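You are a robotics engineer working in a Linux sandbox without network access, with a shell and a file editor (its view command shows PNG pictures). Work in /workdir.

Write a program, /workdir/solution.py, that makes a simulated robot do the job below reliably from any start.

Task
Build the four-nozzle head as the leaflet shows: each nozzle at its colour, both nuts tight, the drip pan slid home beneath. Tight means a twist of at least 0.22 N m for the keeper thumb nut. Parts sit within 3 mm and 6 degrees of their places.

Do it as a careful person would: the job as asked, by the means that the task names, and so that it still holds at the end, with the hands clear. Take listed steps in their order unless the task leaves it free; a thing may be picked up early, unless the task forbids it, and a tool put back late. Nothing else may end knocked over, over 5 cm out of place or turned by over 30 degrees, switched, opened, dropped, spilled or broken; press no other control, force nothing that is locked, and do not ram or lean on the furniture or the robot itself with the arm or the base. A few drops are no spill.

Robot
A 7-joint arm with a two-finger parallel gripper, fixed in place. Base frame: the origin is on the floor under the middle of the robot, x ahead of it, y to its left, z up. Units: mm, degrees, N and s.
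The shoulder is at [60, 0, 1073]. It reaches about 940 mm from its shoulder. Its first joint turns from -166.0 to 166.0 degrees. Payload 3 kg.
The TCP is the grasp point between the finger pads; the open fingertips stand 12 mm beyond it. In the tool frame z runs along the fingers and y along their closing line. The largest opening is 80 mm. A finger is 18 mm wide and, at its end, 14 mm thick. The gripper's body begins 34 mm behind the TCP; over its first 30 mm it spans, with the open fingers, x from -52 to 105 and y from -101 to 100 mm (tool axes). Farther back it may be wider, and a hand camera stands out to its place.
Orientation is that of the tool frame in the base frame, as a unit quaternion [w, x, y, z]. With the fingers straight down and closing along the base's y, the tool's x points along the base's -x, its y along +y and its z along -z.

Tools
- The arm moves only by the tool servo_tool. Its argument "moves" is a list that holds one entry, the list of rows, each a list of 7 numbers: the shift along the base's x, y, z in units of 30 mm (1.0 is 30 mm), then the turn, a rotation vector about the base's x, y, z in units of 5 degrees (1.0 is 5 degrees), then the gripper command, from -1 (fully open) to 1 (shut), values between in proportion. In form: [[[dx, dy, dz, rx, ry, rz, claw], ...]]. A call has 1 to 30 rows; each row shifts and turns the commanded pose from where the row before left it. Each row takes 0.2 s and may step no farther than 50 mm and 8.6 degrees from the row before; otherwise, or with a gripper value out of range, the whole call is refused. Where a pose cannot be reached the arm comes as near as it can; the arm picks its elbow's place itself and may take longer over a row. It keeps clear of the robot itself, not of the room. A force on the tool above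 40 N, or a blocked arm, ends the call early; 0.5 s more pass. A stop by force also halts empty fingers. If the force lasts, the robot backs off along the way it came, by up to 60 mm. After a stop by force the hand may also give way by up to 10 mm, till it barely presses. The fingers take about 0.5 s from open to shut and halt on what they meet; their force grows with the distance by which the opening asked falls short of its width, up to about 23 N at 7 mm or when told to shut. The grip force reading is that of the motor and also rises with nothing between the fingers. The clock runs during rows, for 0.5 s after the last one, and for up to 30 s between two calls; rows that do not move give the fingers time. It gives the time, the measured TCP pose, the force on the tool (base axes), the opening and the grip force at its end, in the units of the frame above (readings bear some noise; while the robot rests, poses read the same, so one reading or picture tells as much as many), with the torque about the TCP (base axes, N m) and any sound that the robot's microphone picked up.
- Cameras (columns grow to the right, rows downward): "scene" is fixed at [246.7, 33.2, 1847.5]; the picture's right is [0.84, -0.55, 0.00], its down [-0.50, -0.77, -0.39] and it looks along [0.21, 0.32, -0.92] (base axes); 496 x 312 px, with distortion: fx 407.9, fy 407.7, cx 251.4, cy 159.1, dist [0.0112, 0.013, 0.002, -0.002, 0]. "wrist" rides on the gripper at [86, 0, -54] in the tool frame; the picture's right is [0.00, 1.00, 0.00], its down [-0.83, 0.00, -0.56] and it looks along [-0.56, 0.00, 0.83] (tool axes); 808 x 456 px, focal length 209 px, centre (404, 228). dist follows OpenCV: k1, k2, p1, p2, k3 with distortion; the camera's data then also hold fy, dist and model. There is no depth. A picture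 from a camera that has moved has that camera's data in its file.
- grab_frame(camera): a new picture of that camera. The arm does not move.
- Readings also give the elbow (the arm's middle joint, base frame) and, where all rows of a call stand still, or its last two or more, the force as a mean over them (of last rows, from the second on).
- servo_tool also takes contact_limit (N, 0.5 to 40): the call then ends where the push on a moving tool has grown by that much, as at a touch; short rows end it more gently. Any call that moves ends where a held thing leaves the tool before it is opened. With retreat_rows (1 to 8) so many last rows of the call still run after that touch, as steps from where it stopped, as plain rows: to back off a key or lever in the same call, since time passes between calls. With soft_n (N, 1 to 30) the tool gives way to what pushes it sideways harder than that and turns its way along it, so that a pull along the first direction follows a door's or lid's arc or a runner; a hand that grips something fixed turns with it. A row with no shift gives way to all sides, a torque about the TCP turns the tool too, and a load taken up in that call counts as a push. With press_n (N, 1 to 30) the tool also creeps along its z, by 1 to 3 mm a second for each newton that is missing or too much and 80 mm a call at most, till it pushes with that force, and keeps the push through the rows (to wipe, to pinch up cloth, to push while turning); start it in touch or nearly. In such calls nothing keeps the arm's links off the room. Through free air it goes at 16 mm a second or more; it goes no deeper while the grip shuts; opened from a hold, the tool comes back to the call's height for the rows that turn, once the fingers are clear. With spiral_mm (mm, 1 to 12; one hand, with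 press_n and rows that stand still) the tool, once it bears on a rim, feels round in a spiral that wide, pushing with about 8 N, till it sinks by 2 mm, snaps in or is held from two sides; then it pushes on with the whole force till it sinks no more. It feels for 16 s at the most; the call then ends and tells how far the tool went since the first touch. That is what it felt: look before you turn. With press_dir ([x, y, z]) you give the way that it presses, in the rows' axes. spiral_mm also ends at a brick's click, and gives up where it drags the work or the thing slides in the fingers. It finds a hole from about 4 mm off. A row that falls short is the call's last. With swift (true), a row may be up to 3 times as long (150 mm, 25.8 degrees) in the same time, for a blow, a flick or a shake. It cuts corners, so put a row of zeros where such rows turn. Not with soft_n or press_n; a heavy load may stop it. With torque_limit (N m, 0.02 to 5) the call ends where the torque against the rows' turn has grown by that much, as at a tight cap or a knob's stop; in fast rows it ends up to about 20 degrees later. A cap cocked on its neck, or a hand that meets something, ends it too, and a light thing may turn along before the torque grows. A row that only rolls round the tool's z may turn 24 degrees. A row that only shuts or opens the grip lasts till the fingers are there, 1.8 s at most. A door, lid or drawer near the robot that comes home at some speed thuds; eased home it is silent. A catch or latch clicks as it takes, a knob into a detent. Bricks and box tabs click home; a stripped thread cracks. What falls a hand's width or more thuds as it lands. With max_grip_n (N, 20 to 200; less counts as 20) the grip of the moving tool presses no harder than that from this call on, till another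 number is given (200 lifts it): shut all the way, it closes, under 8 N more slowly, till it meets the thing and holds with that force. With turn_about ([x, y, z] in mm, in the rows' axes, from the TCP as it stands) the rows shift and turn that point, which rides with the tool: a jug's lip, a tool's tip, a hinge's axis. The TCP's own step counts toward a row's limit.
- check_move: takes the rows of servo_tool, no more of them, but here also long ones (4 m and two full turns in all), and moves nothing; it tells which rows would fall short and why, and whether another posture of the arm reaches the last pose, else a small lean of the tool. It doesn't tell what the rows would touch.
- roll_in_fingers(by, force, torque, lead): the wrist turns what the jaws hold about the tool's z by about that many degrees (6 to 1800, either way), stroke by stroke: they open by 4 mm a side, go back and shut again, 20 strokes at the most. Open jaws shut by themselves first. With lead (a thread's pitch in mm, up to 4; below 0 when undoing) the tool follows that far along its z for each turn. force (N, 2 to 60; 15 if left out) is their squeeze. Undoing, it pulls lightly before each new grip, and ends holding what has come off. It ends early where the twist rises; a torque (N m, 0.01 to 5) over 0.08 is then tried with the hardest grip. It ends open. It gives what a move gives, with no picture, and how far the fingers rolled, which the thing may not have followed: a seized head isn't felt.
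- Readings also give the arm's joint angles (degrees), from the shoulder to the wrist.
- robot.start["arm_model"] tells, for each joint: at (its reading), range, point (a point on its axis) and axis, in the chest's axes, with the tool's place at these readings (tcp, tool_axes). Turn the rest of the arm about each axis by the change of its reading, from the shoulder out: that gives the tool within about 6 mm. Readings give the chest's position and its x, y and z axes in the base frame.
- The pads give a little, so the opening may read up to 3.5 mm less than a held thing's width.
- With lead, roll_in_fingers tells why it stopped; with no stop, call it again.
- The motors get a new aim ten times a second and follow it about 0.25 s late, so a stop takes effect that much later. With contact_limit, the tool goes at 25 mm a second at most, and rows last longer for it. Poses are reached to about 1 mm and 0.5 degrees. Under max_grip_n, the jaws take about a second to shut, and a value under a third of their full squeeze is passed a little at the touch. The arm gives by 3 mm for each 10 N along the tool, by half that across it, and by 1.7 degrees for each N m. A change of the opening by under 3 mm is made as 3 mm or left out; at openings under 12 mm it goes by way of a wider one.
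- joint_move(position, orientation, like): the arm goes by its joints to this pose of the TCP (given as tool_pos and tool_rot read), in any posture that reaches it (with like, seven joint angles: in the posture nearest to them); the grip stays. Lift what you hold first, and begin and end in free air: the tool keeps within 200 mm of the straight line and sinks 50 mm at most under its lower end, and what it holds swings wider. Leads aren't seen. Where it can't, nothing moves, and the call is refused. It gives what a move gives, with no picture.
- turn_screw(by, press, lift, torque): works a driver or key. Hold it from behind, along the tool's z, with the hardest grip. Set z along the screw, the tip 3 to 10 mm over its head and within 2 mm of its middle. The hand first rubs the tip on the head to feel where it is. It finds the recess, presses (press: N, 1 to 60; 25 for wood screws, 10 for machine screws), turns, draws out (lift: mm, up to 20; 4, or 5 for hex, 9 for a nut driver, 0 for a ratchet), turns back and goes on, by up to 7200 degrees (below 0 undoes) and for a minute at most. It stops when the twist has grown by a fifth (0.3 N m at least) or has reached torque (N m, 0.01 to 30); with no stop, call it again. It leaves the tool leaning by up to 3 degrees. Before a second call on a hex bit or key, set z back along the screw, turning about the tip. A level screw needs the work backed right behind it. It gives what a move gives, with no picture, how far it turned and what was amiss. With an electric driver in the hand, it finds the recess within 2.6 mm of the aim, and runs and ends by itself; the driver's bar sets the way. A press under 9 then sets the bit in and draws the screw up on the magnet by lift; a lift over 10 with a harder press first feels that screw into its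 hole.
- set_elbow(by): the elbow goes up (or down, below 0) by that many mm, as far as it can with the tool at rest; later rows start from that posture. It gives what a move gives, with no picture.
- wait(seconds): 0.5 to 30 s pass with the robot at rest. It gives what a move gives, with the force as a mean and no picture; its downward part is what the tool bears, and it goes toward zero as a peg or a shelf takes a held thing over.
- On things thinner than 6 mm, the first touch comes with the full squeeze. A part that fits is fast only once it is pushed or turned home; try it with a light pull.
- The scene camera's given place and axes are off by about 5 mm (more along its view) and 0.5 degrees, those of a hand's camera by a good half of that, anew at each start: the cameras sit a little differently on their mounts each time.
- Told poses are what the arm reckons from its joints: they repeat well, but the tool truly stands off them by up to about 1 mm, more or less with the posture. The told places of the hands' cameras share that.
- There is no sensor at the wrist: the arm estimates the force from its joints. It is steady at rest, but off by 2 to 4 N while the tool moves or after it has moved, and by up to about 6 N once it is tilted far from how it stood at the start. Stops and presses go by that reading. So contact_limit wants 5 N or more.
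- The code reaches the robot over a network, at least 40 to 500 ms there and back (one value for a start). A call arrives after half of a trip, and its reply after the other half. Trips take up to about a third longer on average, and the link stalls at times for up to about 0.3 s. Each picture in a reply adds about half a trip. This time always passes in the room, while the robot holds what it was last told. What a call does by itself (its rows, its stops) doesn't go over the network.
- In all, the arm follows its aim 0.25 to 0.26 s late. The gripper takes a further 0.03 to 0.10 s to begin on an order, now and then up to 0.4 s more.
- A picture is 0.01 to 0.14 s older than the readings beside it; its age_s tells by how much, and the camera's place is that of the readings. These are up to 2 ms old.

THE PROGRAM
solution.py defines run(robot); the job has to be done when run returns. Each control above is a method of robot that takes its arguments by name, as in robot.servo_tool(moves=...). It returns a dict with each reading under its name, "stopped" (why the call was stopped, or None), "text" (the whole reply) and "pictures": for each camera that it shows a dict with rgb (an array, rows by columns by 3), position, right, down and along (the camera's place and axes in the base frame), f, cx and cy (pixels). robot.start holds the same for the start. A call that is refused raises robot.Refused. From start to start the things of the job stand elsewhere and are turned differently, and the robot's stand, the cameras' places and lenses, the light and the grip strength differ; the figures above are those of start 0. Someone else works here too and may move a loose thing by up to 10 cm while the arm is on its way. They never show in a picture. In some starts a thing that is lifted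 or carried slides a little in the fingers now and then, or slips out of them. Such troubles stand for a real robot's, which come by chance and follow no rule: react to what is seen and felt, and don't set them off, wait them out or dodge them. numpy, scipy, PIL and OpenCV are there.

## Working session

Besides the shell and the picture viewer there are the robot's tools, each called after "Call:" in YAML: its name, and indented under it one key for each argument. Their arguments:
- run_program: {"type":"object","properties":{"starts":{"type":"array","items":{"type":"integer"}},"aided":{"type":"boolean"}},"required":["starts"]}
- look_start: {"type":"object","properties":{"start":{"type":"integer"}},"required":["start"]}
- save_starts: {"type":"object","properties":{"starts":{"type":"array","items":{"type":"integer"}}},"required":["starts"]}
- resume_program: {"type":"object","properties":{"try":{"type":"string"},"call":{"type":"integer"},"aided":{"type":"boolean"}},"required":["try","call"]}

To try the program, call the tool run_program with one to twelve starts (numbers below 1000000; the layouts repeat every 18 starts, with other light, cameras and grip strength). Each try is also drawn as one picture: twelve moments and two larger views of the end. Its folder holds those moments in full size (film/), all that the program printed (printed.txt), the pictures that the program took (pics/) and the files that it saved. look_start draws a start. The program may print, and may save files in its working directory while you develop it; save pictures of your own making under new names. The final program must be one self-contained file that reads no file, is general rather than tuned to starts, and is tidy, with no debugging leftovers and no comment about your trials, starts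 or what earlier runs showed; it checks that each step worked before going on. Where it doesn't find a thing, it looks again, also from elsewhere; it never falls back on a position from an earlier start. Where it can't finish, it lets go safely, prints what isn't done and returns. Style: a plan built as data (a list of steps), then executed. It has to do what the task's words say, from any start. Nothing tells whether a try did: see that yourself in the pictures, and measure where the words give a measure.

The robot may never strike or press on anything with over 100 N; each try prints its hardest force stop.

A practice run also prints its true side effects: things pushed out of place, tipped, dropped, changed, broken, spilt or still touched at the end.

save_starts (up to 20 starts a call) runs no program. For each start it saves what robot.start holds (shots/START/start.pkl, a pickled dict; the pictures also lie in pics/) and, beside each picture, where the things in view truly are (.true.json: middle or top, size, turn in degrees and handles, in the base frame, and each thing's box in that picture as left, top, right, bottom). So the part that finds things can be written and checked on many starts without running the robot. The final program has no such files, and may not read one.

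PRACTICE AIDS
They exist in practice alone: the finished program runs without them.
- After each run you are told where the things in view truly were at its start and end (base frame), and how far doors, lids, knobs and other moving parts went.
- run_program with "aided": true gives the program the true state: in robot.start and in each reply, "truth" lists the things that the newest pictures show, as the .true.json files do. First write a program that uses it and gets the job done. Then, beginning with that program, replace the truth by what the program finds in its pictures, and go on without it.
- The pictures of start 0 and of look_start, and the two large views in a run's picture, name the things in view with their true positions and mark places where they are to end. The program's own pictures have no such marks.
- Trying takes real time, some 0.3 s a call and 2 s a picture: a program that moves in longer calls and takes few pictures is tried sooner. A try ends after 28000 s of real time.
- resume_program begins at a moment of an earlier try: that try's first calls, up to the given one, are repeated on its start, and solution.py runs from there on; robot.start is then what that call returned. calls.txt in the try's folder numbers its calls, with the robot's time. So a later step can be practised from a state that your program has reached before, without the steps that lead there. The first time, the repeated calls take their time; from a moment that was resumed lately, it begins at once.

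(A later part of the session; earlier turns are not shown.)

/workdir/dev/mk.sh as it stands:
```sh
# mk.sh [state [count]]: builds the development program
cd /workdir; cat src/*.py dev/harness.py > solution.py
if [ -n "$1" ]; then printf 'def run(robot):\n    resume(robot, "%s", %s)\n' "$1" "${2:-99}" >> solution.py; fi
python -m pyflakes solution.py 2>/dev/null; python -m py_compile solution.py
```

```bash
cd /workdir && sh dev/mk.sh && tail -5 solution.py | head -3
```

```text
    H = Builder(Spy(robot)); holes, steps = load_state(H, path); step = steps[0]
    part = H.bench.loose(step.shape)[0]; part.T = H.frame.T @ pose(at); H.bench.lose(part)
    note("STEP", step.title); checkpoint(H, holes, steps)
```

Call:
run_program:
  starts: [3024,3025,3026,3027,3028,3029,3030,3031,3032,3033,3034,3035]

```text
start 3024: the program ran to its end; ended at 938 s after 371 calls; force stops 0; side effects: none; picture: runs/043_start3024/film.png
truly, at the start (base frame, mm): drip pan middle [602.0, 200.0, 751.0], turned 40.0 degrees; guide bush middle [658.0, 88.0, 752.0], turned -140.0 degrees; yellow trial nozzle middle [305.0, 759.0, 812.0], turned -65.0 degrees; guide bush middle [366.0, 363.0, 752.0], turned 90.0 degrees; red trial nozzle middle [263.0, 850.0, 812.0], turned -65.0 degrees; guide bush middle [429.0, 262.0, 752.0], turned -101.0 degrees; green trial nozzle middle [325.0, 714.0, 812.0], turned -65.0 degrees; guide bush middle [575.0, 457.0, 752.0], turned -26.0 degrees; blue trial nozzle middle [284.0, 805.0, 812.0], turned -65.0 degrees; keeper bar middle [169.0, 498.0, 745.0], turned -60.0 degrees; orange spacer middle [747.0, 300.0, 748.0], turned -65.0 degrees; orange spacer middle [810.0, 128.0, 748.0], turned -104.0 degrees; keeper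 thumb nut middle [798.0, 268.0, 752.0], turned -14.0 degrees; keeper thumb nut middle [849.0, 164.0, 752.0], turned -136.0 degrees
truly, at the end (base frame, mm): drip pan middle [455.0, 455.0, 761.0], turned -45.0 degrees; guide bush middle [530.0, 403.0, 848.0], turned -104.0 degrees; yellow trial nozzle middle [403.0, 531.0, 852.0], turned -78.0 degrees; guide bush middle [488.0, 445.0, 848.0], turned 84.0 degrees; red trial nozzle middle [446.0, 488.0, 852.0], turned -97.0 degrees; guide bush middle [403.0, 531.0, 848.0], turned -91.0 degrees; green trial nozzle middle [488.0, 446.0, 852.0], turned -90.0 degrees; guide bush middle [446.0, 488.0, 848.0], turned -169.0 degrees; blue trial nozzle middle [529.0, 403.0, 852.0], turned -96.0 degrees; keeper bar middle [465.0, 467.0, 870.0], turned -45.0 degrees; orange spacer middle [364.0, 569.0, 858.0], turned 17.0 degrees; orange spacer middle [569.0, 364.0, 858.0], turned -128.0 degrees; keeper thumb nut middle [364.0, 569.0, 887.0], turned 55.0 degrees; keeper thumb nut middle [569.0, 364.0, 887.0], turned -129.0 degrees
Trouble: something on the bench has been moved
Trouble: the keeper bar is not seen in its place

start 3025: the program ran to its end; ended at 774 s after 292 calls; force stops 0; side effects: none; picture: runs/043_start3025/film.png
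truly, at the start (base frame, mm): drip pan middle [398.0, -227.0, 751.0], turned -73.0 degrees; guide bush middle [762.0, -224.0, 752.0], turned 75.0 degrees; yellow trial nozzle middle [608.0, 368.0, 812.0], turned -111.0 degrees; guide bush middle [625.0, -344.0, 752.0], turned -15.0 degrees; red trial nozzle middle [644.0, 461.0, 812.0], turned -111.0 degrees; guide bush middle [683.0, -55.0, 752.0], turned -130.0 degrees; green trial nozzle middle [590.0, 321.0, 812.0], turned -111.0 degrees; guide bush middle [553.0, -249.0, 752.0], turned 24.0 degrees; blue trial nozzle middle [626.0, 415.0, 812.0], turned -111.0 degrees; keeper bar middle [405.0, 236.0, 745.0], turned -93.0 degrees; orange spacer middle [424.0, 35.0, 748.0], turned -170.0 degrees; orange spacer middle [419.0, -44.0, 748.0], turned 89.0 degrees; keeper thumb nut middle [726.0, -152.0, 752.0], turned -164.0 degrees; keeper thumb nut middle [599.0, -406.0, 752.0], turned 170.0 degrees
truly, at the end (base frame, mm): drip pan middle [543.0, 101.0, 761.0], turned -90.0 degrees; guide bush middle [560.0, 70.0, 848.0], turned 93.0 degrees; yellow trial nozzle middle [561.0, 190.0, 852.0], turned -131.0 degrees; guide bush middle [559.0, 11.0, 848.0], turned 14.0 degrees; red trial nozzle middle [560.0, 131.0, 852.0], turned -135.0 degrees; guide bush middle [560.0, 190.0, 848.0], turned -155.0 degrees; green trial nozzle middle [560.0, 71.0, 852.0], turned -142.0 degrees; guide bush middle [560.0, 131.0, 848.0], turned 69.0 degrees; blue trial nozzle middle [559.0, 11.0, 852.0], turned -149.0 degrees; keeper bar middle [559.0, 101.0, 870.0], turned -90.0 degrees; keeper thumb nut middle [560.0, 245.0, 887.0], turned -150.0 degrees; keeper thumb nut middle [560.0, -45.0, 887.0], turned 179.0 degrees

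start 3026: the program ran to its end; ended at 804 s after 337 calls; force stops 0; side effects: none; picture: runs/043_start3026/film.png
truly, at the start (base frame, mm): drip pan middle [477.0, 85.0, 751.0], turned -38.0 degrees; guide bush middle [508.0, 445.0, 752.0], turned -62.0 degrees; yellow trial nozzle middle [133.0, 567.0, 812.0], turned -49.0 degrees; guide bush middle [737.0, 380.0, 752.0], turned 117.0 degrees; red trial nozzle middle [67.0, 642.0, 812.0], turned -49.0 degrees; guide bush middle [696.0, -35.0, 752.0], turned 56.0 degrees; green trial nozzle middle [166.0, 530.0, 812.0], turned -49.0 degrees; guide bush middle [847.0, 131.0, 752.0], turned -153.0 degrees; blue trial nozzle middle [100.0, 604.0, 812.0], turned -49.0 degrees; keeper bar middle [111.0, 733.0, 745.0], turned 134.0 degrees; orange spacer middle [626.0, 191.0, 748.0], turned 66.0 degrees; orange spacer middle [576.0, 235.0, 748.0], turned 154.0 degrees; keeper thumb nut middle [604.0, 123.0, 752.0], turned -35.0 degrees; keeper thumb nut middle [761.0, 290.0, 752.0], turned 137.0 degrees; nozzle caddy middle [117.0, 586.0, 780.0], turned -49.0 degrees; leaflet middle [563.0, 651.0, 873.0], turned -54.0 degrees
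truly, at the end (base frame, mm): drip pan middle [384.0, 384.0, 761.0], turned -45.0 degrees; guide bush middle [332.0, 459.0, 848.0], turned 148.0 degrees; yellow trial nozzle middle [332.0, 459.0, 852.0], turned -72.0 degrees; guide bush middle [374.0, 417.0, 848.0], turned 164.0 degrees; red trial nozzle middle [374.0, 418.0, 852.0], turned -92.0 degrees; guide bush middle [459.0, 332.0, 848.0], turned 102.0 degrees; green trial nozzle middle [416.0, 375.0, 852.0], turned -82.0 degrees; guide bush middle [416.0, 375.0, 848.0], turned -117.0 degrees; blue trial nozzle middle [459.0, 332.0, 852.0], turned -91.0 degrees; keeper bar middle [396.0, 395.0, 870.0], turned 135.0 degrees; keeper thumb nut middle [293.0, 499.0, 887.0], turned -24.0 degrees; keeper thumb nut middle [499.0, 293.0, 887.0], turned 143.0 degrees
Trouble: the thumb nut has slid too far in the fingers

start 3027: the program ran to its end; ended at 831 s after 373 calls; force stops 0; side effects: none; picture: runs/043_start3027/film.png
truly, at the start (base frame, mm): drip pan middle [570.0, 24.0, 751.0], turned -36.0 degrees; guide bush middle [338.0, 181.0, 752.0], turned -102.0 degrees; yellow trial nozzle middle [178.0, 584.0, 812.0], turned -41.0 degrees; guide bush middle [348.0, 264.0, 752.0], turned -54.0 degrees; red trial nozzle middle [103.0, 650.0, 812.0], turned -41.0 degrees; guide bush middle [472.0, 193.0, 752.0], turned -32.0 degrees; green trial nozzle middle [216.0, 551.0, 812.0], turned -41.0 degrees; guide bush middle [573.0, 240.0, 752.0], turned 53.0 degrees; blue trial nozzle middle [141.0, 617.0, 812.0], turned -41.0 degrees; keeper bar middle [163.0, 398.0, 745.0], turned 115.0 degrees; orange spacer middle [469.0, 500.0, 748.0], turned -103.0 degrees; orange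 spacer middle [292.0, 225.0, 748.0], turned 58.0 degrees; keeper thumb nut middle [651.0, 295.0, 752.0], turned -66.0 degrees; keeper thumb nut middle [664.0, 96.0, 752.0], turned -157.0 degrees
truly, at the end (base frame, mm): drip pan middle [383.0, 384.0, 761.0], turned -45.0 degrees; guide bush middle [375.0, 417.0, 848.0], turned -90.0 degrees; yellow trial nozzle middle [334.0, 459.0, 852.0], turned -67.0 degrees; guide bush middle [333.0, 459.0, 848.0], turned -60.0 degrees; red trial nozzle middle [375.0, 416.0, 852.0], turned -82.0 degrees; guide bush middle [417.0, 374.0, 848.0], turned -28.0 degrees; green trial nozzle middle [417.0, 374.0, 852.0], turned -71.0 degrees; guide bush middle [459.0, 332.0, 848.0], turned -18.0 degrees; blue trial nozzle middle [459.0, 332.0, 852.0], turned -81.0 degrees; keeper bar middle [396.0, 395.0, 870.0], turned -45.0 degrees; keeper thumb nut middle [293.0, 499.0, 887.0], turned -72.0 degrees; keeper thumb nut middle [499.0, 293.0, 887.0], turned -142.0 degrees
Trouble: the keeper bar can't be made out in the fingers
Trouble: the keeper bar has slid too far in the fingers
Trouble: the keeper bar has slid too far in the fingers

start 3028: the program ran to its end; ended at 990 s after 391 calls; force stops 0; side effects: none; picture: runs/043_start3028/film.png
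truly, at the start (base frame, mm): drip pan middle [340.0, -283.0, 751.0], turned -89.0 degrees; guide bush middle [359.0, 31.0, 752.0], turned 57.0 degrees; yellow trial nozzle middle [491.0, 391.0, 812.0], turned -84.0 degrees; guide bush middle [348.0, -80.0, 752.0], turned -102.0 degrees; red trial nozzle middle [480.0, 490.0, 812.0], turned -84.0 degrees; guide bush middle [610.0, -243.0, 752.0], turned 55.0 degrees; green trial nozzle middle [496.0, 341.0, 812.0], turned -84.0 degrees; guide bush middle [571.0, -181.0, 752.0], turned -160.0 degrees; blue trial nozzle middle [486.0, 441.0, 812.0], turned -84.0 degrees; keeper bar middle [365.0, 337.0, 745.0], turned 78.0 degrees; orange spacer middle [375.0, -132.0, 748.0], turned 87.0 degrees; orange spacer middle [627.0, 94.0, 748.0], turned 77.0 degrees; keeper thumb nut middle [538.0, -300.0, 752.0], turned -67.0 degrees; keeper thumb nut middle [569.0, -435.0, 752.0], turned -168.0 degrees
truly, at the end (base frame, mm): drip pan middle [493.0, 51.0, 761.0], turned -90.0 degrees; guide bush middle [510.0, 140.0, 848.0], turned 52.0 degrees; yellow trial nozzle middle [510.0, 139.0, 852.0], turned -111.0 degrees; guide bush middle [510.0, -40.0, 848.0], turned 32.0 degrees; red trial nozzle middle [510.0, 80.0, 852.0], turned -133.0 degrees; guide bush middle [510.0, 20.0, 848.0], turned 78.0 degrees; green trial nozzle middle [510.0, 20.0, 852.0], turned -122.0 degrees; guide bush middle [510.0, 80.0, 848.0], turned -141.0 degrees; blue trial nozzle middle [509.0, -39.0, 852.0], turned -132.0 degrees; keeper bar middle [511.0, 49.0, 870.0], turned 90.0 degrees; keeper thumb nut middle [510.0, 195.0, 887.0], turned -62.0 degrees; keeper thumb nut middle [510.0, -95.0, 887.0], turned -155.0 degrees; leaflet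 middle [810.0, -62.0, 873.0], turned -102.0 degrees
Trouble: the arm was stopped: stopped in row 2: the arm was blocked (arm near the robot's body); the commanded pose is now the measured one
Trouble: the part slipped out of the fingers
Trouble: the spacer is not where it was

start 3029: the program ran to its end; ended at 1080 s after 455 calls; force stops 1, the hardest at 40 N; side effects: none; picture: runs/043_start3029/film.png
truly, at the start (base frame, mm): drip pan middle [586.0, 124.0, 751.0], turned 44.0 degrees; guide bush middle [655.0, 418.0, 752.0], turned -173.0 degrees; yellow trial nozzle middle [252.0, 666.0, 812.0], turned -51.0 degrees; guide bush middle [726.0, 84.0, 752.0], turned -64.0 degrees; red trial nozzle middle [189.0, 744.0, 812.0], turned -51.0 degrees; guide bush middle [769.0, 337.0, 752.0], turned -37.0 degrees; green trial nozzle middle [283.0, 627.0, 812.0], turned -51.0 degrees; guide bush middle [581.0, -41.0, 752.0], turned -44.0 degrees; blue trial nozzle middle [221.0, 705.0, 812.0], turned -51.0 degrees; keeper bar middle [157.0, 445.0, 745.0], turned 125.0 degrees; orange spacer middle [432.0, 515.0, 748.0], turned 74.0 degrees; orange spacer middle [582.0, 329.0, 748.0], turned 31.0 degrees; keeper thumb nut middle [814.0, 109.0, 752.0], turned 124.0 degrees; keeper thumb nut middle [628.0, 39.0, 752.0], turned -131.0 degrees; nozzle caddy middle [236.0, 685.0, 780.0], turned -51.0 degrees
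truly, at the end (base frame, mm): drip pan middle [383.0, 385.0, 761.0], turned -45.0 degrees; guide bush middle [333.0, 460.0, 848.0], turned 148.0 degrees; yellow trial nozzle middle [334.0, 460.0, 852.0], turned -74.0 degrees; guide bush middle [416.0, 375.0, 848.0], turned -28.0 degrees; red trial nozzle middle [375.0, 417.0, 852.0], turned -86.0 degrees; guide bush middle [375.0, 417.0, 848.0], turned -18.0 degrees; green trial nozzle middle [416.0, 374.0, 852.0], turned -76.0 degrees; guide bush middle [459.0, 332.0, 848.0], turned 5.0 degrees; blue trial nozzle middle [459.0, 332.0, 852.0], turned -85.0 degrees; keeper bar middle [397.0, 396.0, 870.0], turned 135.0 degrees; orange spacer middle [293.0, 498.0, 858.0], turned 80.0 degrees; orange spacer middle [498.0, 293.0, 858.0], turned -32.0 degrees; keeper thumb nut middle [498.0, 294.0, 887.0], turned 141.0 degrees; keeper thumb nut middle [293.0, 499.0, 887.0], turned -110.0 degrees
Trouble: the part slipped out of the fingers
Trouble: the part slipped out of the fingers
Trouble: the drip pan catches on its way in
Trouble: the arm was stopped: stopped in row 3: the force on the tool passed its limit at 40 N (the readings are from after the stop); the commanded pose is now the measured one
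Trouble: the drip pan catches on its way in
Trouble: the part slipped out of the fingers
Trouble: something on the bench has been moved

start 3030: the program ran to its end; ended at 783 s after 337 calls; force stops 0; side effects: none; picture: runs/043_start3030/film.png
truly, at the start (base frame, mm): drip pan middle [682.0, 88.0, 751.0], turned 140.0 degrees; guide bush middle [441.0, 283.0, 752.0], turned 9.0 degrees; yellow trial nozzle middle [221.0, 657.0, 812.0], turned -68.0 degrees; guide bush middle [822.0, 151.0, 752.0], turned 109.0 degrees; red trial nozzle middle [184.0, 750.0, 812.0], turned -68.0 degrees; guide bush middle [661.0, 409.0, 752.0], turned 150.0 degrees; green trial nozzle middle [240.0, 611.0, 812.0], turned -68.0 degrees; guide bush middle [731.0, 256.0, 752.0], turned -174.0 degrees; blue trial nozzle middle [202.0, 704.0, 812.0], turned -68.0 degrees; keeper bar middle [194.0, 484.0, 745.0], turned -56.0 degrees; orange spacer middle [423.0, 624.0, 748.0], turned -66.0 degrees; orange spacer middle [510.0, 218.0, 748.0], turned 70.0 degrees; keeper thumb nut middle [840.0, 351.0, 752.0], turned 178.0 degrees; keeper thumb nut middle [889.0, 255.0, 752.0], turned -125.0 degrees
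truly, at the end (base frame, mm): drip pan middle [455.0, 455.0, 761.0], turned -45.0 degrees; guide bush middle [403.0, 530.0, 848.0], turned 20.0 degrees; yellow trial nozzle middle [404.0, 530.0, 852.0], turned -89.0 degrees; guide bush middle [530.0, 404.0, 848.0], turned 144.0 degrees; red trial nozzle middle [446.0, 489.0, 852.0], turned -104.0 degrees; guide bush middle [446.0, 488.0, 848.0], turned 130.0 degrees; green trial nozzle middle [489.0, 446.0, 852.0], turned -97.0 degrees; guide bush middle [488.0, 446.0, 848.0], turned -150.0 degrees; blue trial nozzle middle [530.0, 404.0, 852.0], turned -102.0 degrees; keeper bar middle [467.0, 468.0, 870.0], turned -45.0 degrees; orange spacer middle [364.0, 569.0, 858.0], turned 84.0 degrees; orange spacer middle [569.0, 364.0, 858.0], turned 30.0 degrees; keeper thumb nut middle [364.0, 569.0, 887.0], turned 174.0 degrees; keeper thumb nut middle [569.0, 364.0, 887.0], turned -123.0 degrees

start 3031: the program ran to its end; ended at 916 s after 375 calls; force stops 0; side effects: none; picture: runs/043_start3031/film.png
truly, at the start (base frame, mm): drip pan middle [504.0, -310.0, 751.0], turned -81.0 degrees; guide bush middle [795.0, -368.0, 752.0], turned 149.0 degrees; yellow trial nozzle middle [541.0, 304.0, 812.0], turned -111.0 degrees; guide bush middle [480.0, 98.0, 752.0], turned -18.0 degrees; red trial nozzle middle [576.0, 397.0, 812.0], turned -111.0 degrees; guide bush middle [678.0, -248.0, 752.0], turned 157.0 degrees; green trial nozzle middle [523.0, 257.0, 812.0], turned -111.0 degrees; guide bush middle [779.0, -52.0, 752.0], turned 80.0 degrees; blue trial nozzle middle [558.0, 351.0, 812.0], turned -111.0 degrees; keeper bar middle [750.0, 541.0, 745.0], turned 177.0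 degrees; orange spacer middle [525.0, -34.0, 748.0], turned 46.0 degrees; orange spacer middle [531.0, 61.0, 748.0], turned -126.0 degrees; keeper thumb nut middle [807.0, -281.0, 752.0], turned 6.0 degrees; keeper thumb nut middle [696.0, -388.0, 752.0], turned 16.0 degrees; nozzle caddy middle [549.0, 327.0, 780.0], turned -111.0 degrees
truly, at the end (base frame, mm): drip pan middle [643.0, 50.0, 761.0], turned -90.0 degrees; guide bush middle [659.0, -40.0, 848.0], turned 172.0 degrees; yellow trial nozzle middle [660.0, 139.0, 852.0], turned -128.0 degrees; guide bush middle [660.0, 139.0, 848.0], turned -31.0 degrees; red trial nozzle middle [660.0, 79.0, 852.0], turned -149.0 degrees; guide bush middle [660.0, 20.0, 848.0], turned 178.0 degrees; green trial nozzle middle [660.0, 20.0, 852.0], turned -139.0 degrees; guide bush middle [660.0, 80.0, 848.0], turned -68.0 degrees; blue trial nozzle middle [659.0, -39.0, 852.0], turned -148.0 degrees; keeper bar middle [659.0, 50.0, 870.0], turned -90.0 degrees; orange spacer middle [660.0, 194.0, 858.0], turned 109.0 degrees; keeper thumb nut middle [660.0, -95.0, 887.0], turned 7.0 degrees; keeper thumb nut middle [660.0, 195.0, 887.0], turned 22.0 degrees
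Trouble: the keeper bar is not seen in its place

start 3032: the program ran to its end; ended at 809 s after 364 calls; force stops 0; side effects: none; picture: runs/043_start3032/film.png
truly, at the start (base frame, mm): drip pan middle [530.0, -50.0, 751.0], turned -93.0 degrees; guide bush middle [803.0, -54.0, 752.0], turned 7.0 degrees; yellow trial nozzle middle [614.0, 325.0, 812.0], turned -126.0 degrees; guide bush middle [650.0, -151.0, 752.0], turned 109.0 degrees; red trial nozzle middle [672.0, 406.0, 812.0], turned -126.0 degrees; guide bush middle [826.0, 31.0, 752.0], turned 124.0 degrees; green trial nozzle middle [584.0, 285.0, 812.0], turned -126.0 degrees; guide bush middle [580.0, -338.0, 752.0], turned 114.0 degrees; blue trial nozzle middle [643.0, 366.0, 812.0], turned -126.0 degrees; keeper bar middle [483.0, 313.0, 745.0], turned -86.0 degrees; orange spacer middle [576.0, -229.0, 748.0], turned -76.0 degrees; orange spacer middle [813.0, 194.0, 748.0], turned 154.0 degrees; keeper thumb nut middle [759.0, -152.0, 752.0], turned -62.0 degrees; keeper thumb nut middle [820.0, -301.0, 752.0], turned -138.0 degrees
truly, at the end (base frame, mm): drip pan middle [693.0, 100.0, 761.0], turned -90.0 degrees; yellow trial nozzle middle [711.0, 190.0, 852.0], turned -142.0 degrees; guide bush middle [710.0, 70.0, 848.0], turned 95.0 degrees; red trial nozzle middle [711.0, 130.0, 852.0], turned -145.0 degrees; guide bush middle [710.0, 190.0, 848.0], turned -28.0 degrees; green trial nozzle middle [711.0, 70.0, 852.0], turned -154.0 degrees; guide bush middle [710.0, 10.0, 848.0], turned 143.0 degrees; blue trial nozzle middle [709.0, 11.0, 852.0], turned -161.0 degrees; keeper bar middle [710.0, 101.0, 870.0], turned -90.0 degrees; orange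 spacer middle [710.0, -46.0, 858.0], turned -112.0 degrees; orange spacer middle [710.0, 244.0, 858.0], turned 58.0 degrees; keeper thumb nut middle [710.0, 245.0, 887.0], turned -75.0 degrees; keeper thumb nut middle [710.0, -45.0, 887.0], turned -136.0 degrees
Trouble: the part slipped out of the fingers

start 3033: the program ran to its end; ended at 860 s after 367 calls; force stops 0; side effects: none; picture: runs/043_start3033/film.png
truly, at the start (base frame, mm): drip pan middle [516.0, -244.0, 751.0], turned -94.0 degrees; guide bush middle [818.0, 26.0, 752.0], turned 107.0 degrees; yellow trial nozzle middle [798.0, 328.0, 812.0], turned -91.0 degrees; guide bush middle [498.0, -4.0, 752.0], turned 37.0 degrees; red trial nozzle middle [799.0, 428.0, 812.0], turned -91.0 degrees; guide bush middle [690.0, -220.0, 752.0], turned 64.0 degrees; green trial nozzle middle [797.0, 278.0, 812.0], turned -91.0 degrees; guide bush middle [702.0, -394.0, 752.0], turned -93.0 degrees; blue trial nozzle middle [798.0, 378.0, 812.0], turned -91.0 degrees; keeper bar middle [582.0, 220.0, 745.0], turned -123.0 degrees; orange spacer middle [625.0, -221.0, 748.0], turned -143.0 degrees; orange spacer middle [599.0, -495.0, 748.0], turned 34.0 degrees; keeper thumb nut middle [798.0, -210.0, 752.0], turned 168.0 degrees; keeper thumb nut middle [730.0, -333.0, 752.0], turned -65.0 degrees
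truly, at the end (base frame, mm): drip pan middle [693.0, -1.0, 761.0], turned -90.0 degrees; guide bush middle [710.0, 31.0, 848.0], turned -45.0 degrees; yellow trial nozzle middle [710.0, 89.0, 852.0], turned -151.0 degrees; guide bush middle [710.0, 89.0, 848.0], turned 45.0 degrees; red trial nozzle middle [710.0, 30.0, 852.0], turned -120.0 degrees; guide bush middle [710.0, -30.0, 848.0], turned 22.0 degrees; green trial nozzle middle [711.0, -30.0, 852.0], turned -127.0 degrees; guide bush middle [710.0, -90.0, 848.0], turned -61.0 degrees; blue trial nozzle middle [709.0, -89.0, 852.0], turned -120.0 degrees; keeper bar middle [709.0, -1.0, 870.0], turned 90.0 degrees; orange spacer middle [710.0, 145.0, 858.0], turned -77.0 degrees; orange spacer middle [710.0, -145.0, 858.0], turned 26.0 degrees; keeper thumb nut middle [710.0, 145.0, 887.0], turned 149.0 degrees; keeper thumb nut middle [710.0, -145.0, 887.0], turned -29.0 degrees
Trouble: the part slipped out of the fingers
Trouble: the part slipped out of the fingers
Trouble: the keeper bar is not seen in its place
Trouble: the part slipped out of the fingers

start 3034: the program ran to its end; ended at 848 s after 345 calls; force stops 0; side effects: none; picture: runs/043_start3034/film.png
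truly, at the start (base frame, mm): drip pan middle [489.0, 220.0, 751.0], turned 132.0 degrees; guide bush middle [300.0, 408.0, 752.0], turned 35.0 degrees; yellow trial nozzle middle [212.0, 770.0, 812.0], turned -47.0 degrees; guide bush middle [583.0, 431.0, 752.0], turned 87.0 degrees; red trial nozzle middle [143.0, 843.0, 812.0], turned -47.0 degrees; guide bush middle [835.0, 290.0, 752.0], turned -90.0 degrees; green trial nozzle middle [246.0, 733.0, 812.0], turned -47.0 degrees; guide bush middle [550.0, 324.0, 752.0], turned 102.0 degrees; blue trial nozzle middle [177.0, 806.0, 812.0], turned -47.0 degrees; keeper bar middle [51.0, 635.0, 745.0], turned 127.0 degrees; orange spacer middle [363.0, 396.0, 748.0], turned -171.0 degrees; orange spacer middle [676.0, 333.0, 748.0], turned -150.0 degrees; keeper thumb nut middle [700.0, 419.0, 752.0], turned -13.0 degrees; keeper thumb nut middle [607.0, 244.0, 752.0], turned 135.0 degrees; nozzle caddy middle [194.0, 788.0, 780.0], turned -47.0 degrees
truly, at the end (base frame, mm): drip pan middle [384.0, 526.0, 761.0], turned -45.0 degrees; guide bush middle [333.0, 601.0, 848.0], turned 22.0 degrees; yellow trial nozzle middle [333.0, 601.0, 852.0], turned -66.0 degrees; guide bush middle [459.0, 474.0, 848.0], turned 70.0 degrees; red trial nozzle middle [375.0, 557.0, 852.0], turned -71.0 degrees; guide bush middle [418.0, 516.0, 848.0], turned -65.0 degrees; green trial nozzle middle [418.0, 516.0, 852.0], turned -78.0 degrees; guide bush middle [375.0, 558.0, 848.0], turned 97.0 degrees; blue trial nozzle middle [459.0, 474.0, 852.0], turned -87.0 degrees; keeper bar middle [397.0, 537.0, 870.0], turned 135.0 degrees; orange spacer middle [294.0, 639.0, 858.0], turned -118.0 degrees; orange spacer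 middle [499.0, 435.0, 858.0], turned 167.0 degrees; keeper thumb nut middle [293.0, 640.0, 887.0], turned -22.0 degrees; keeper thumb nut middle [499.0, 435.0, 887.0], turned 133.0 degrees
Trouble: the part slipped out of the fingers
Trouble: the part slipped out of the fingers

start 3035: the program ran to its end; ended at 850 s after 331 calls; force stops 0; side effects: none; picture: runs/043_start3035/film.png
truly, at the start (base frame, mm): drip pan middle [369.0, -289.0, 751.0], turned -96.0 degrees; guide bush middle [594.0, 162.0, 752.0], turned -81.0 degrees; yellow trial nozzle middle [485.0, 386.0, 812.0], turned -72.0 degrees; guide bush middle [634.0, -122.0, 752.0], turned 47.0 degrees; red trial nozzle middle [454.0, 481.0, 812.0], turned -72.0 degrees; guide bush middle [654.0, -14.0, 752.0], turned 88.0 degrees; green trial nozzle middle [500.0, 338.0, 812.0], turned -72.0 degrees; guide bush middle [567.0, -405.0, 752.0], turned -136.0 degrees; blue trial nozzle middle [469.0, 433.0, 812.0], turned -72.0 degrees; keeper bar middle [340.0, 280.0, 745.0], turned -101.0 degrees; orange spacer middle [539.0, -288.0, 748.0], turned -34.0 degrees; orange spacer middle [341.0, 5.0, 748.0], turned -167.0 degrees; keeper thumb nut middle [483.0, -292.0, 752.0], turned 175.0 degrees; keeper thumb nut middle [697.0, -320.0, 752.0], turned 17.0 degrees; nozzle caddy middle [477.0, 410.0, 780.0], turned -72.0 degrees
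truly, at the end (base frame, mm): drip pan middle [493.0, 100.0, 761.0], turned -90.0 degrees; guide bush middle [510.0, 189.0, 848.0], turned 105.0 degrees; yellow trial nozzle middle [510.0, 189.0, 852.0], turned -120.0 degrees; guide bush middle [510.0, 70.0, 848.0], turned 44.0 degrees; red trial nozzle middle [510.0, 130.0, 852.0], turned -108.0 degrees; guide bush middle [510.0, 130.0, 848.0], turned 104.0 degrees; green trial nozzle middle [510.0, 70.0, 852.0], turned -124.0 degrees; guide bush middle [509.0, 11.0, 848.0], turned -102.0 degrees; blue trial nozzle middle [509.0, 11.0, 852.0], turned -121.0 degrees; keeper bar middle [510.0, 99.0, 870.0], turned -90.0 degrees; keeper thumb nut middle [510.0, 245.0, 887.0], turned -142.0 degrees; keeper thumb nut middle [510.0, -45.0, 887.0], turned 25.0 degrees
Trouble: the part slipped out of the fingers
Trouble: the part slipped out of the fingers
```

```bash
cd /workdir && grep -h ^thread runs/043_*/log.txt | awk '{print $2,$3,$NF}' | tr -d ']' | sort | awk '{printf "%s/%s/%s  ", $1,$2,$3} END{print ""}'; grep -c "torque asked for" runs/043_*/log.txt | tr '\n' ' '; echo; grep -n "seated guide\|TROUBLE" runs/043_start3032/log.txt | cut -c1-120; echo; n=$(grep -n "TROUBLE" runs/043_start3028/log.txt | head -1 | cut -d: -f1); sed -n "$((n-10)),$((n+8))p" runs/043_start3028/log.txt | cut -c1-220
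```

```text
3.50/0.00/  3.50/0.00/  3.50/0.00/-4.6  3.50/0.00/-4.6  3.50/0.00/-4.6  3.50/0.00/-5.4  3.50/0.00/-5.8  3.50/0.00/-5.9  3.50/0.00/-6.3  3.50/0.00/-8.2  3.50/0.00/-8.3  3.50/0.00/-8.3  3.50/0.00/-8.5  3.50/0.00/-8.5  3.50/0.00/-8.6  3.50/0.00/-9.4  3.50/0.00/-9.5  3.50/0.10/-10.5  3.50/0.10/-5.8  3.50/0.10/-6.4  3.50/0.10/-6.5  3.50/0.10/-7.1  3.50/0.10/-8.4  3.50/0.10/-9.3  3.50/3.30/-0.2  6.00/0.00/-10.2  6.00/0.00/-11.2  6.00/0.00/-7.7  6.00/0.10/-13.1  
runs/043_start3024/log.txt:2 runs/043_start3025/log.txt:2 runs/043_start3026/log.txt:2 runs/043_start3027/log.txt:2 runs/043_start3028/log.txt:2 runs/043_start3029/log.txt:2 runs/043_start3030/log.txt:2 runs/043_start3031/log.txt:2 runs/043_start3032/log.txt:2 runs/043_start3033/log.txt:2 runs/043_start3034/log.txt:2 runs/043_start3035/log.txt:2 
170:seated guide bush [-0.67  0.56 -0.55] 0.87 53
201:seated guide bush [ 0.05  0.9  -0.34] 0.72 53
228:seated guide bush [-0.49  0.67 -0.25] 0.91 53
258:seated guide bush [-0.57  0.55 -0.6 ] 0.85 53
485:TROUBLE the part slipped out of the fingers

  #64 12r  t 115.50 [347.4, -79.3, 809.2] F [0.5, 0.7, -2.5] o 63.80 0.00 j [-107  172  -22    7   15]
  #65 picture wrist
refit guide bush [349.2  -79.31 740.23] yaw -1.65 lean 0.00 0.90 68 by [0.74 0.07 0.16]
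  #66 3r  t 117.80 [348.9, -78.9, 775.5] F [-0.6, -0.1, 0.8] o 49.80 0.10 j [-155  164  -68    7   50]
  #67 3r  t 119.20 [348.9, -79.0, 767.3] F [0.2, -0.2, 1.6] o 49.80 0.00 j [-153  162  -76    8   57]
  #68 picture wrist
refit guide bush [349.15 -79.18 740.24] yaw -1.65 lean 0.00 0.83 141 by [-0.06  0.13  0.  ]
  #69 1r  t 121.60 [348.7, -79.0, 767.3] F [0.0, 0.5, 1.8] o 33.00 28.00 j [-153  162  -76    8   57]
gripped 33.00 [-0.24 -0.67 27.2 ] [-0.34 -0.63 -0.14]
  #70 2r  t 123.30 [349.7, -78.6, 790.0] F [2.0, -0.8, 1.0] o 33.00 27.80 j [-149  168  -52    6   37] stops so far: 1 stopped in row 2: the arm was blocked (arm near the robot's body); the commanded pose is now the meas
TROUBLE the arm was stopped: stopped in row 2: the arm was blocked (arm near the robot's body); the commanded pose is now the measured one
  #71 1r  t 124.30 [349.5, -78.3, 789.7] F [0.7, -0.7, -0.4] o 33.00 27.90 j [-148  168  -50    6   35] stops so far: 1
  #72 3r  t 126.20 [349.5, -78.5, 814.8] F [1.2, -0.5, -0.1] o 33.00 28.20 j [-118  173   12    8   -8] stops so far: 1
  #73 6r  t 128.30 [384.7, -212.7, 809.1] F [0.9, -2.2, -0.7] o 33.00 28.20 j [-141  156  -30   16   21] stops so far: 1
  #74 picture wrist
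hold [-0.6   0.17 27.48] [-0.24  0.   27.2 ] -0.73 0.78 0.78 55 slide 0.50
  #75 2r  t 130.20 [385.4, -212.4, 786.6] F [2.0, 1.2, 0.3] o 33.00 28.60 j [-149  154  -40   14   29] stops so far: 1
  #76 3r {'contact_limit': 12} t 131.80 [384.9, -213.1, 768.3] F [2.5, 0.1, 0.2] o 33.00 27.40 j [-150  152  -52   14   38] stops so far: 1
  #77 1r  t 132.80 [385.4, -212.6, 767.5] F [2.6, 0.3, 2.0] o 33.00 27.70 j [-150  151  -54   14   39] stops so far: 1
```

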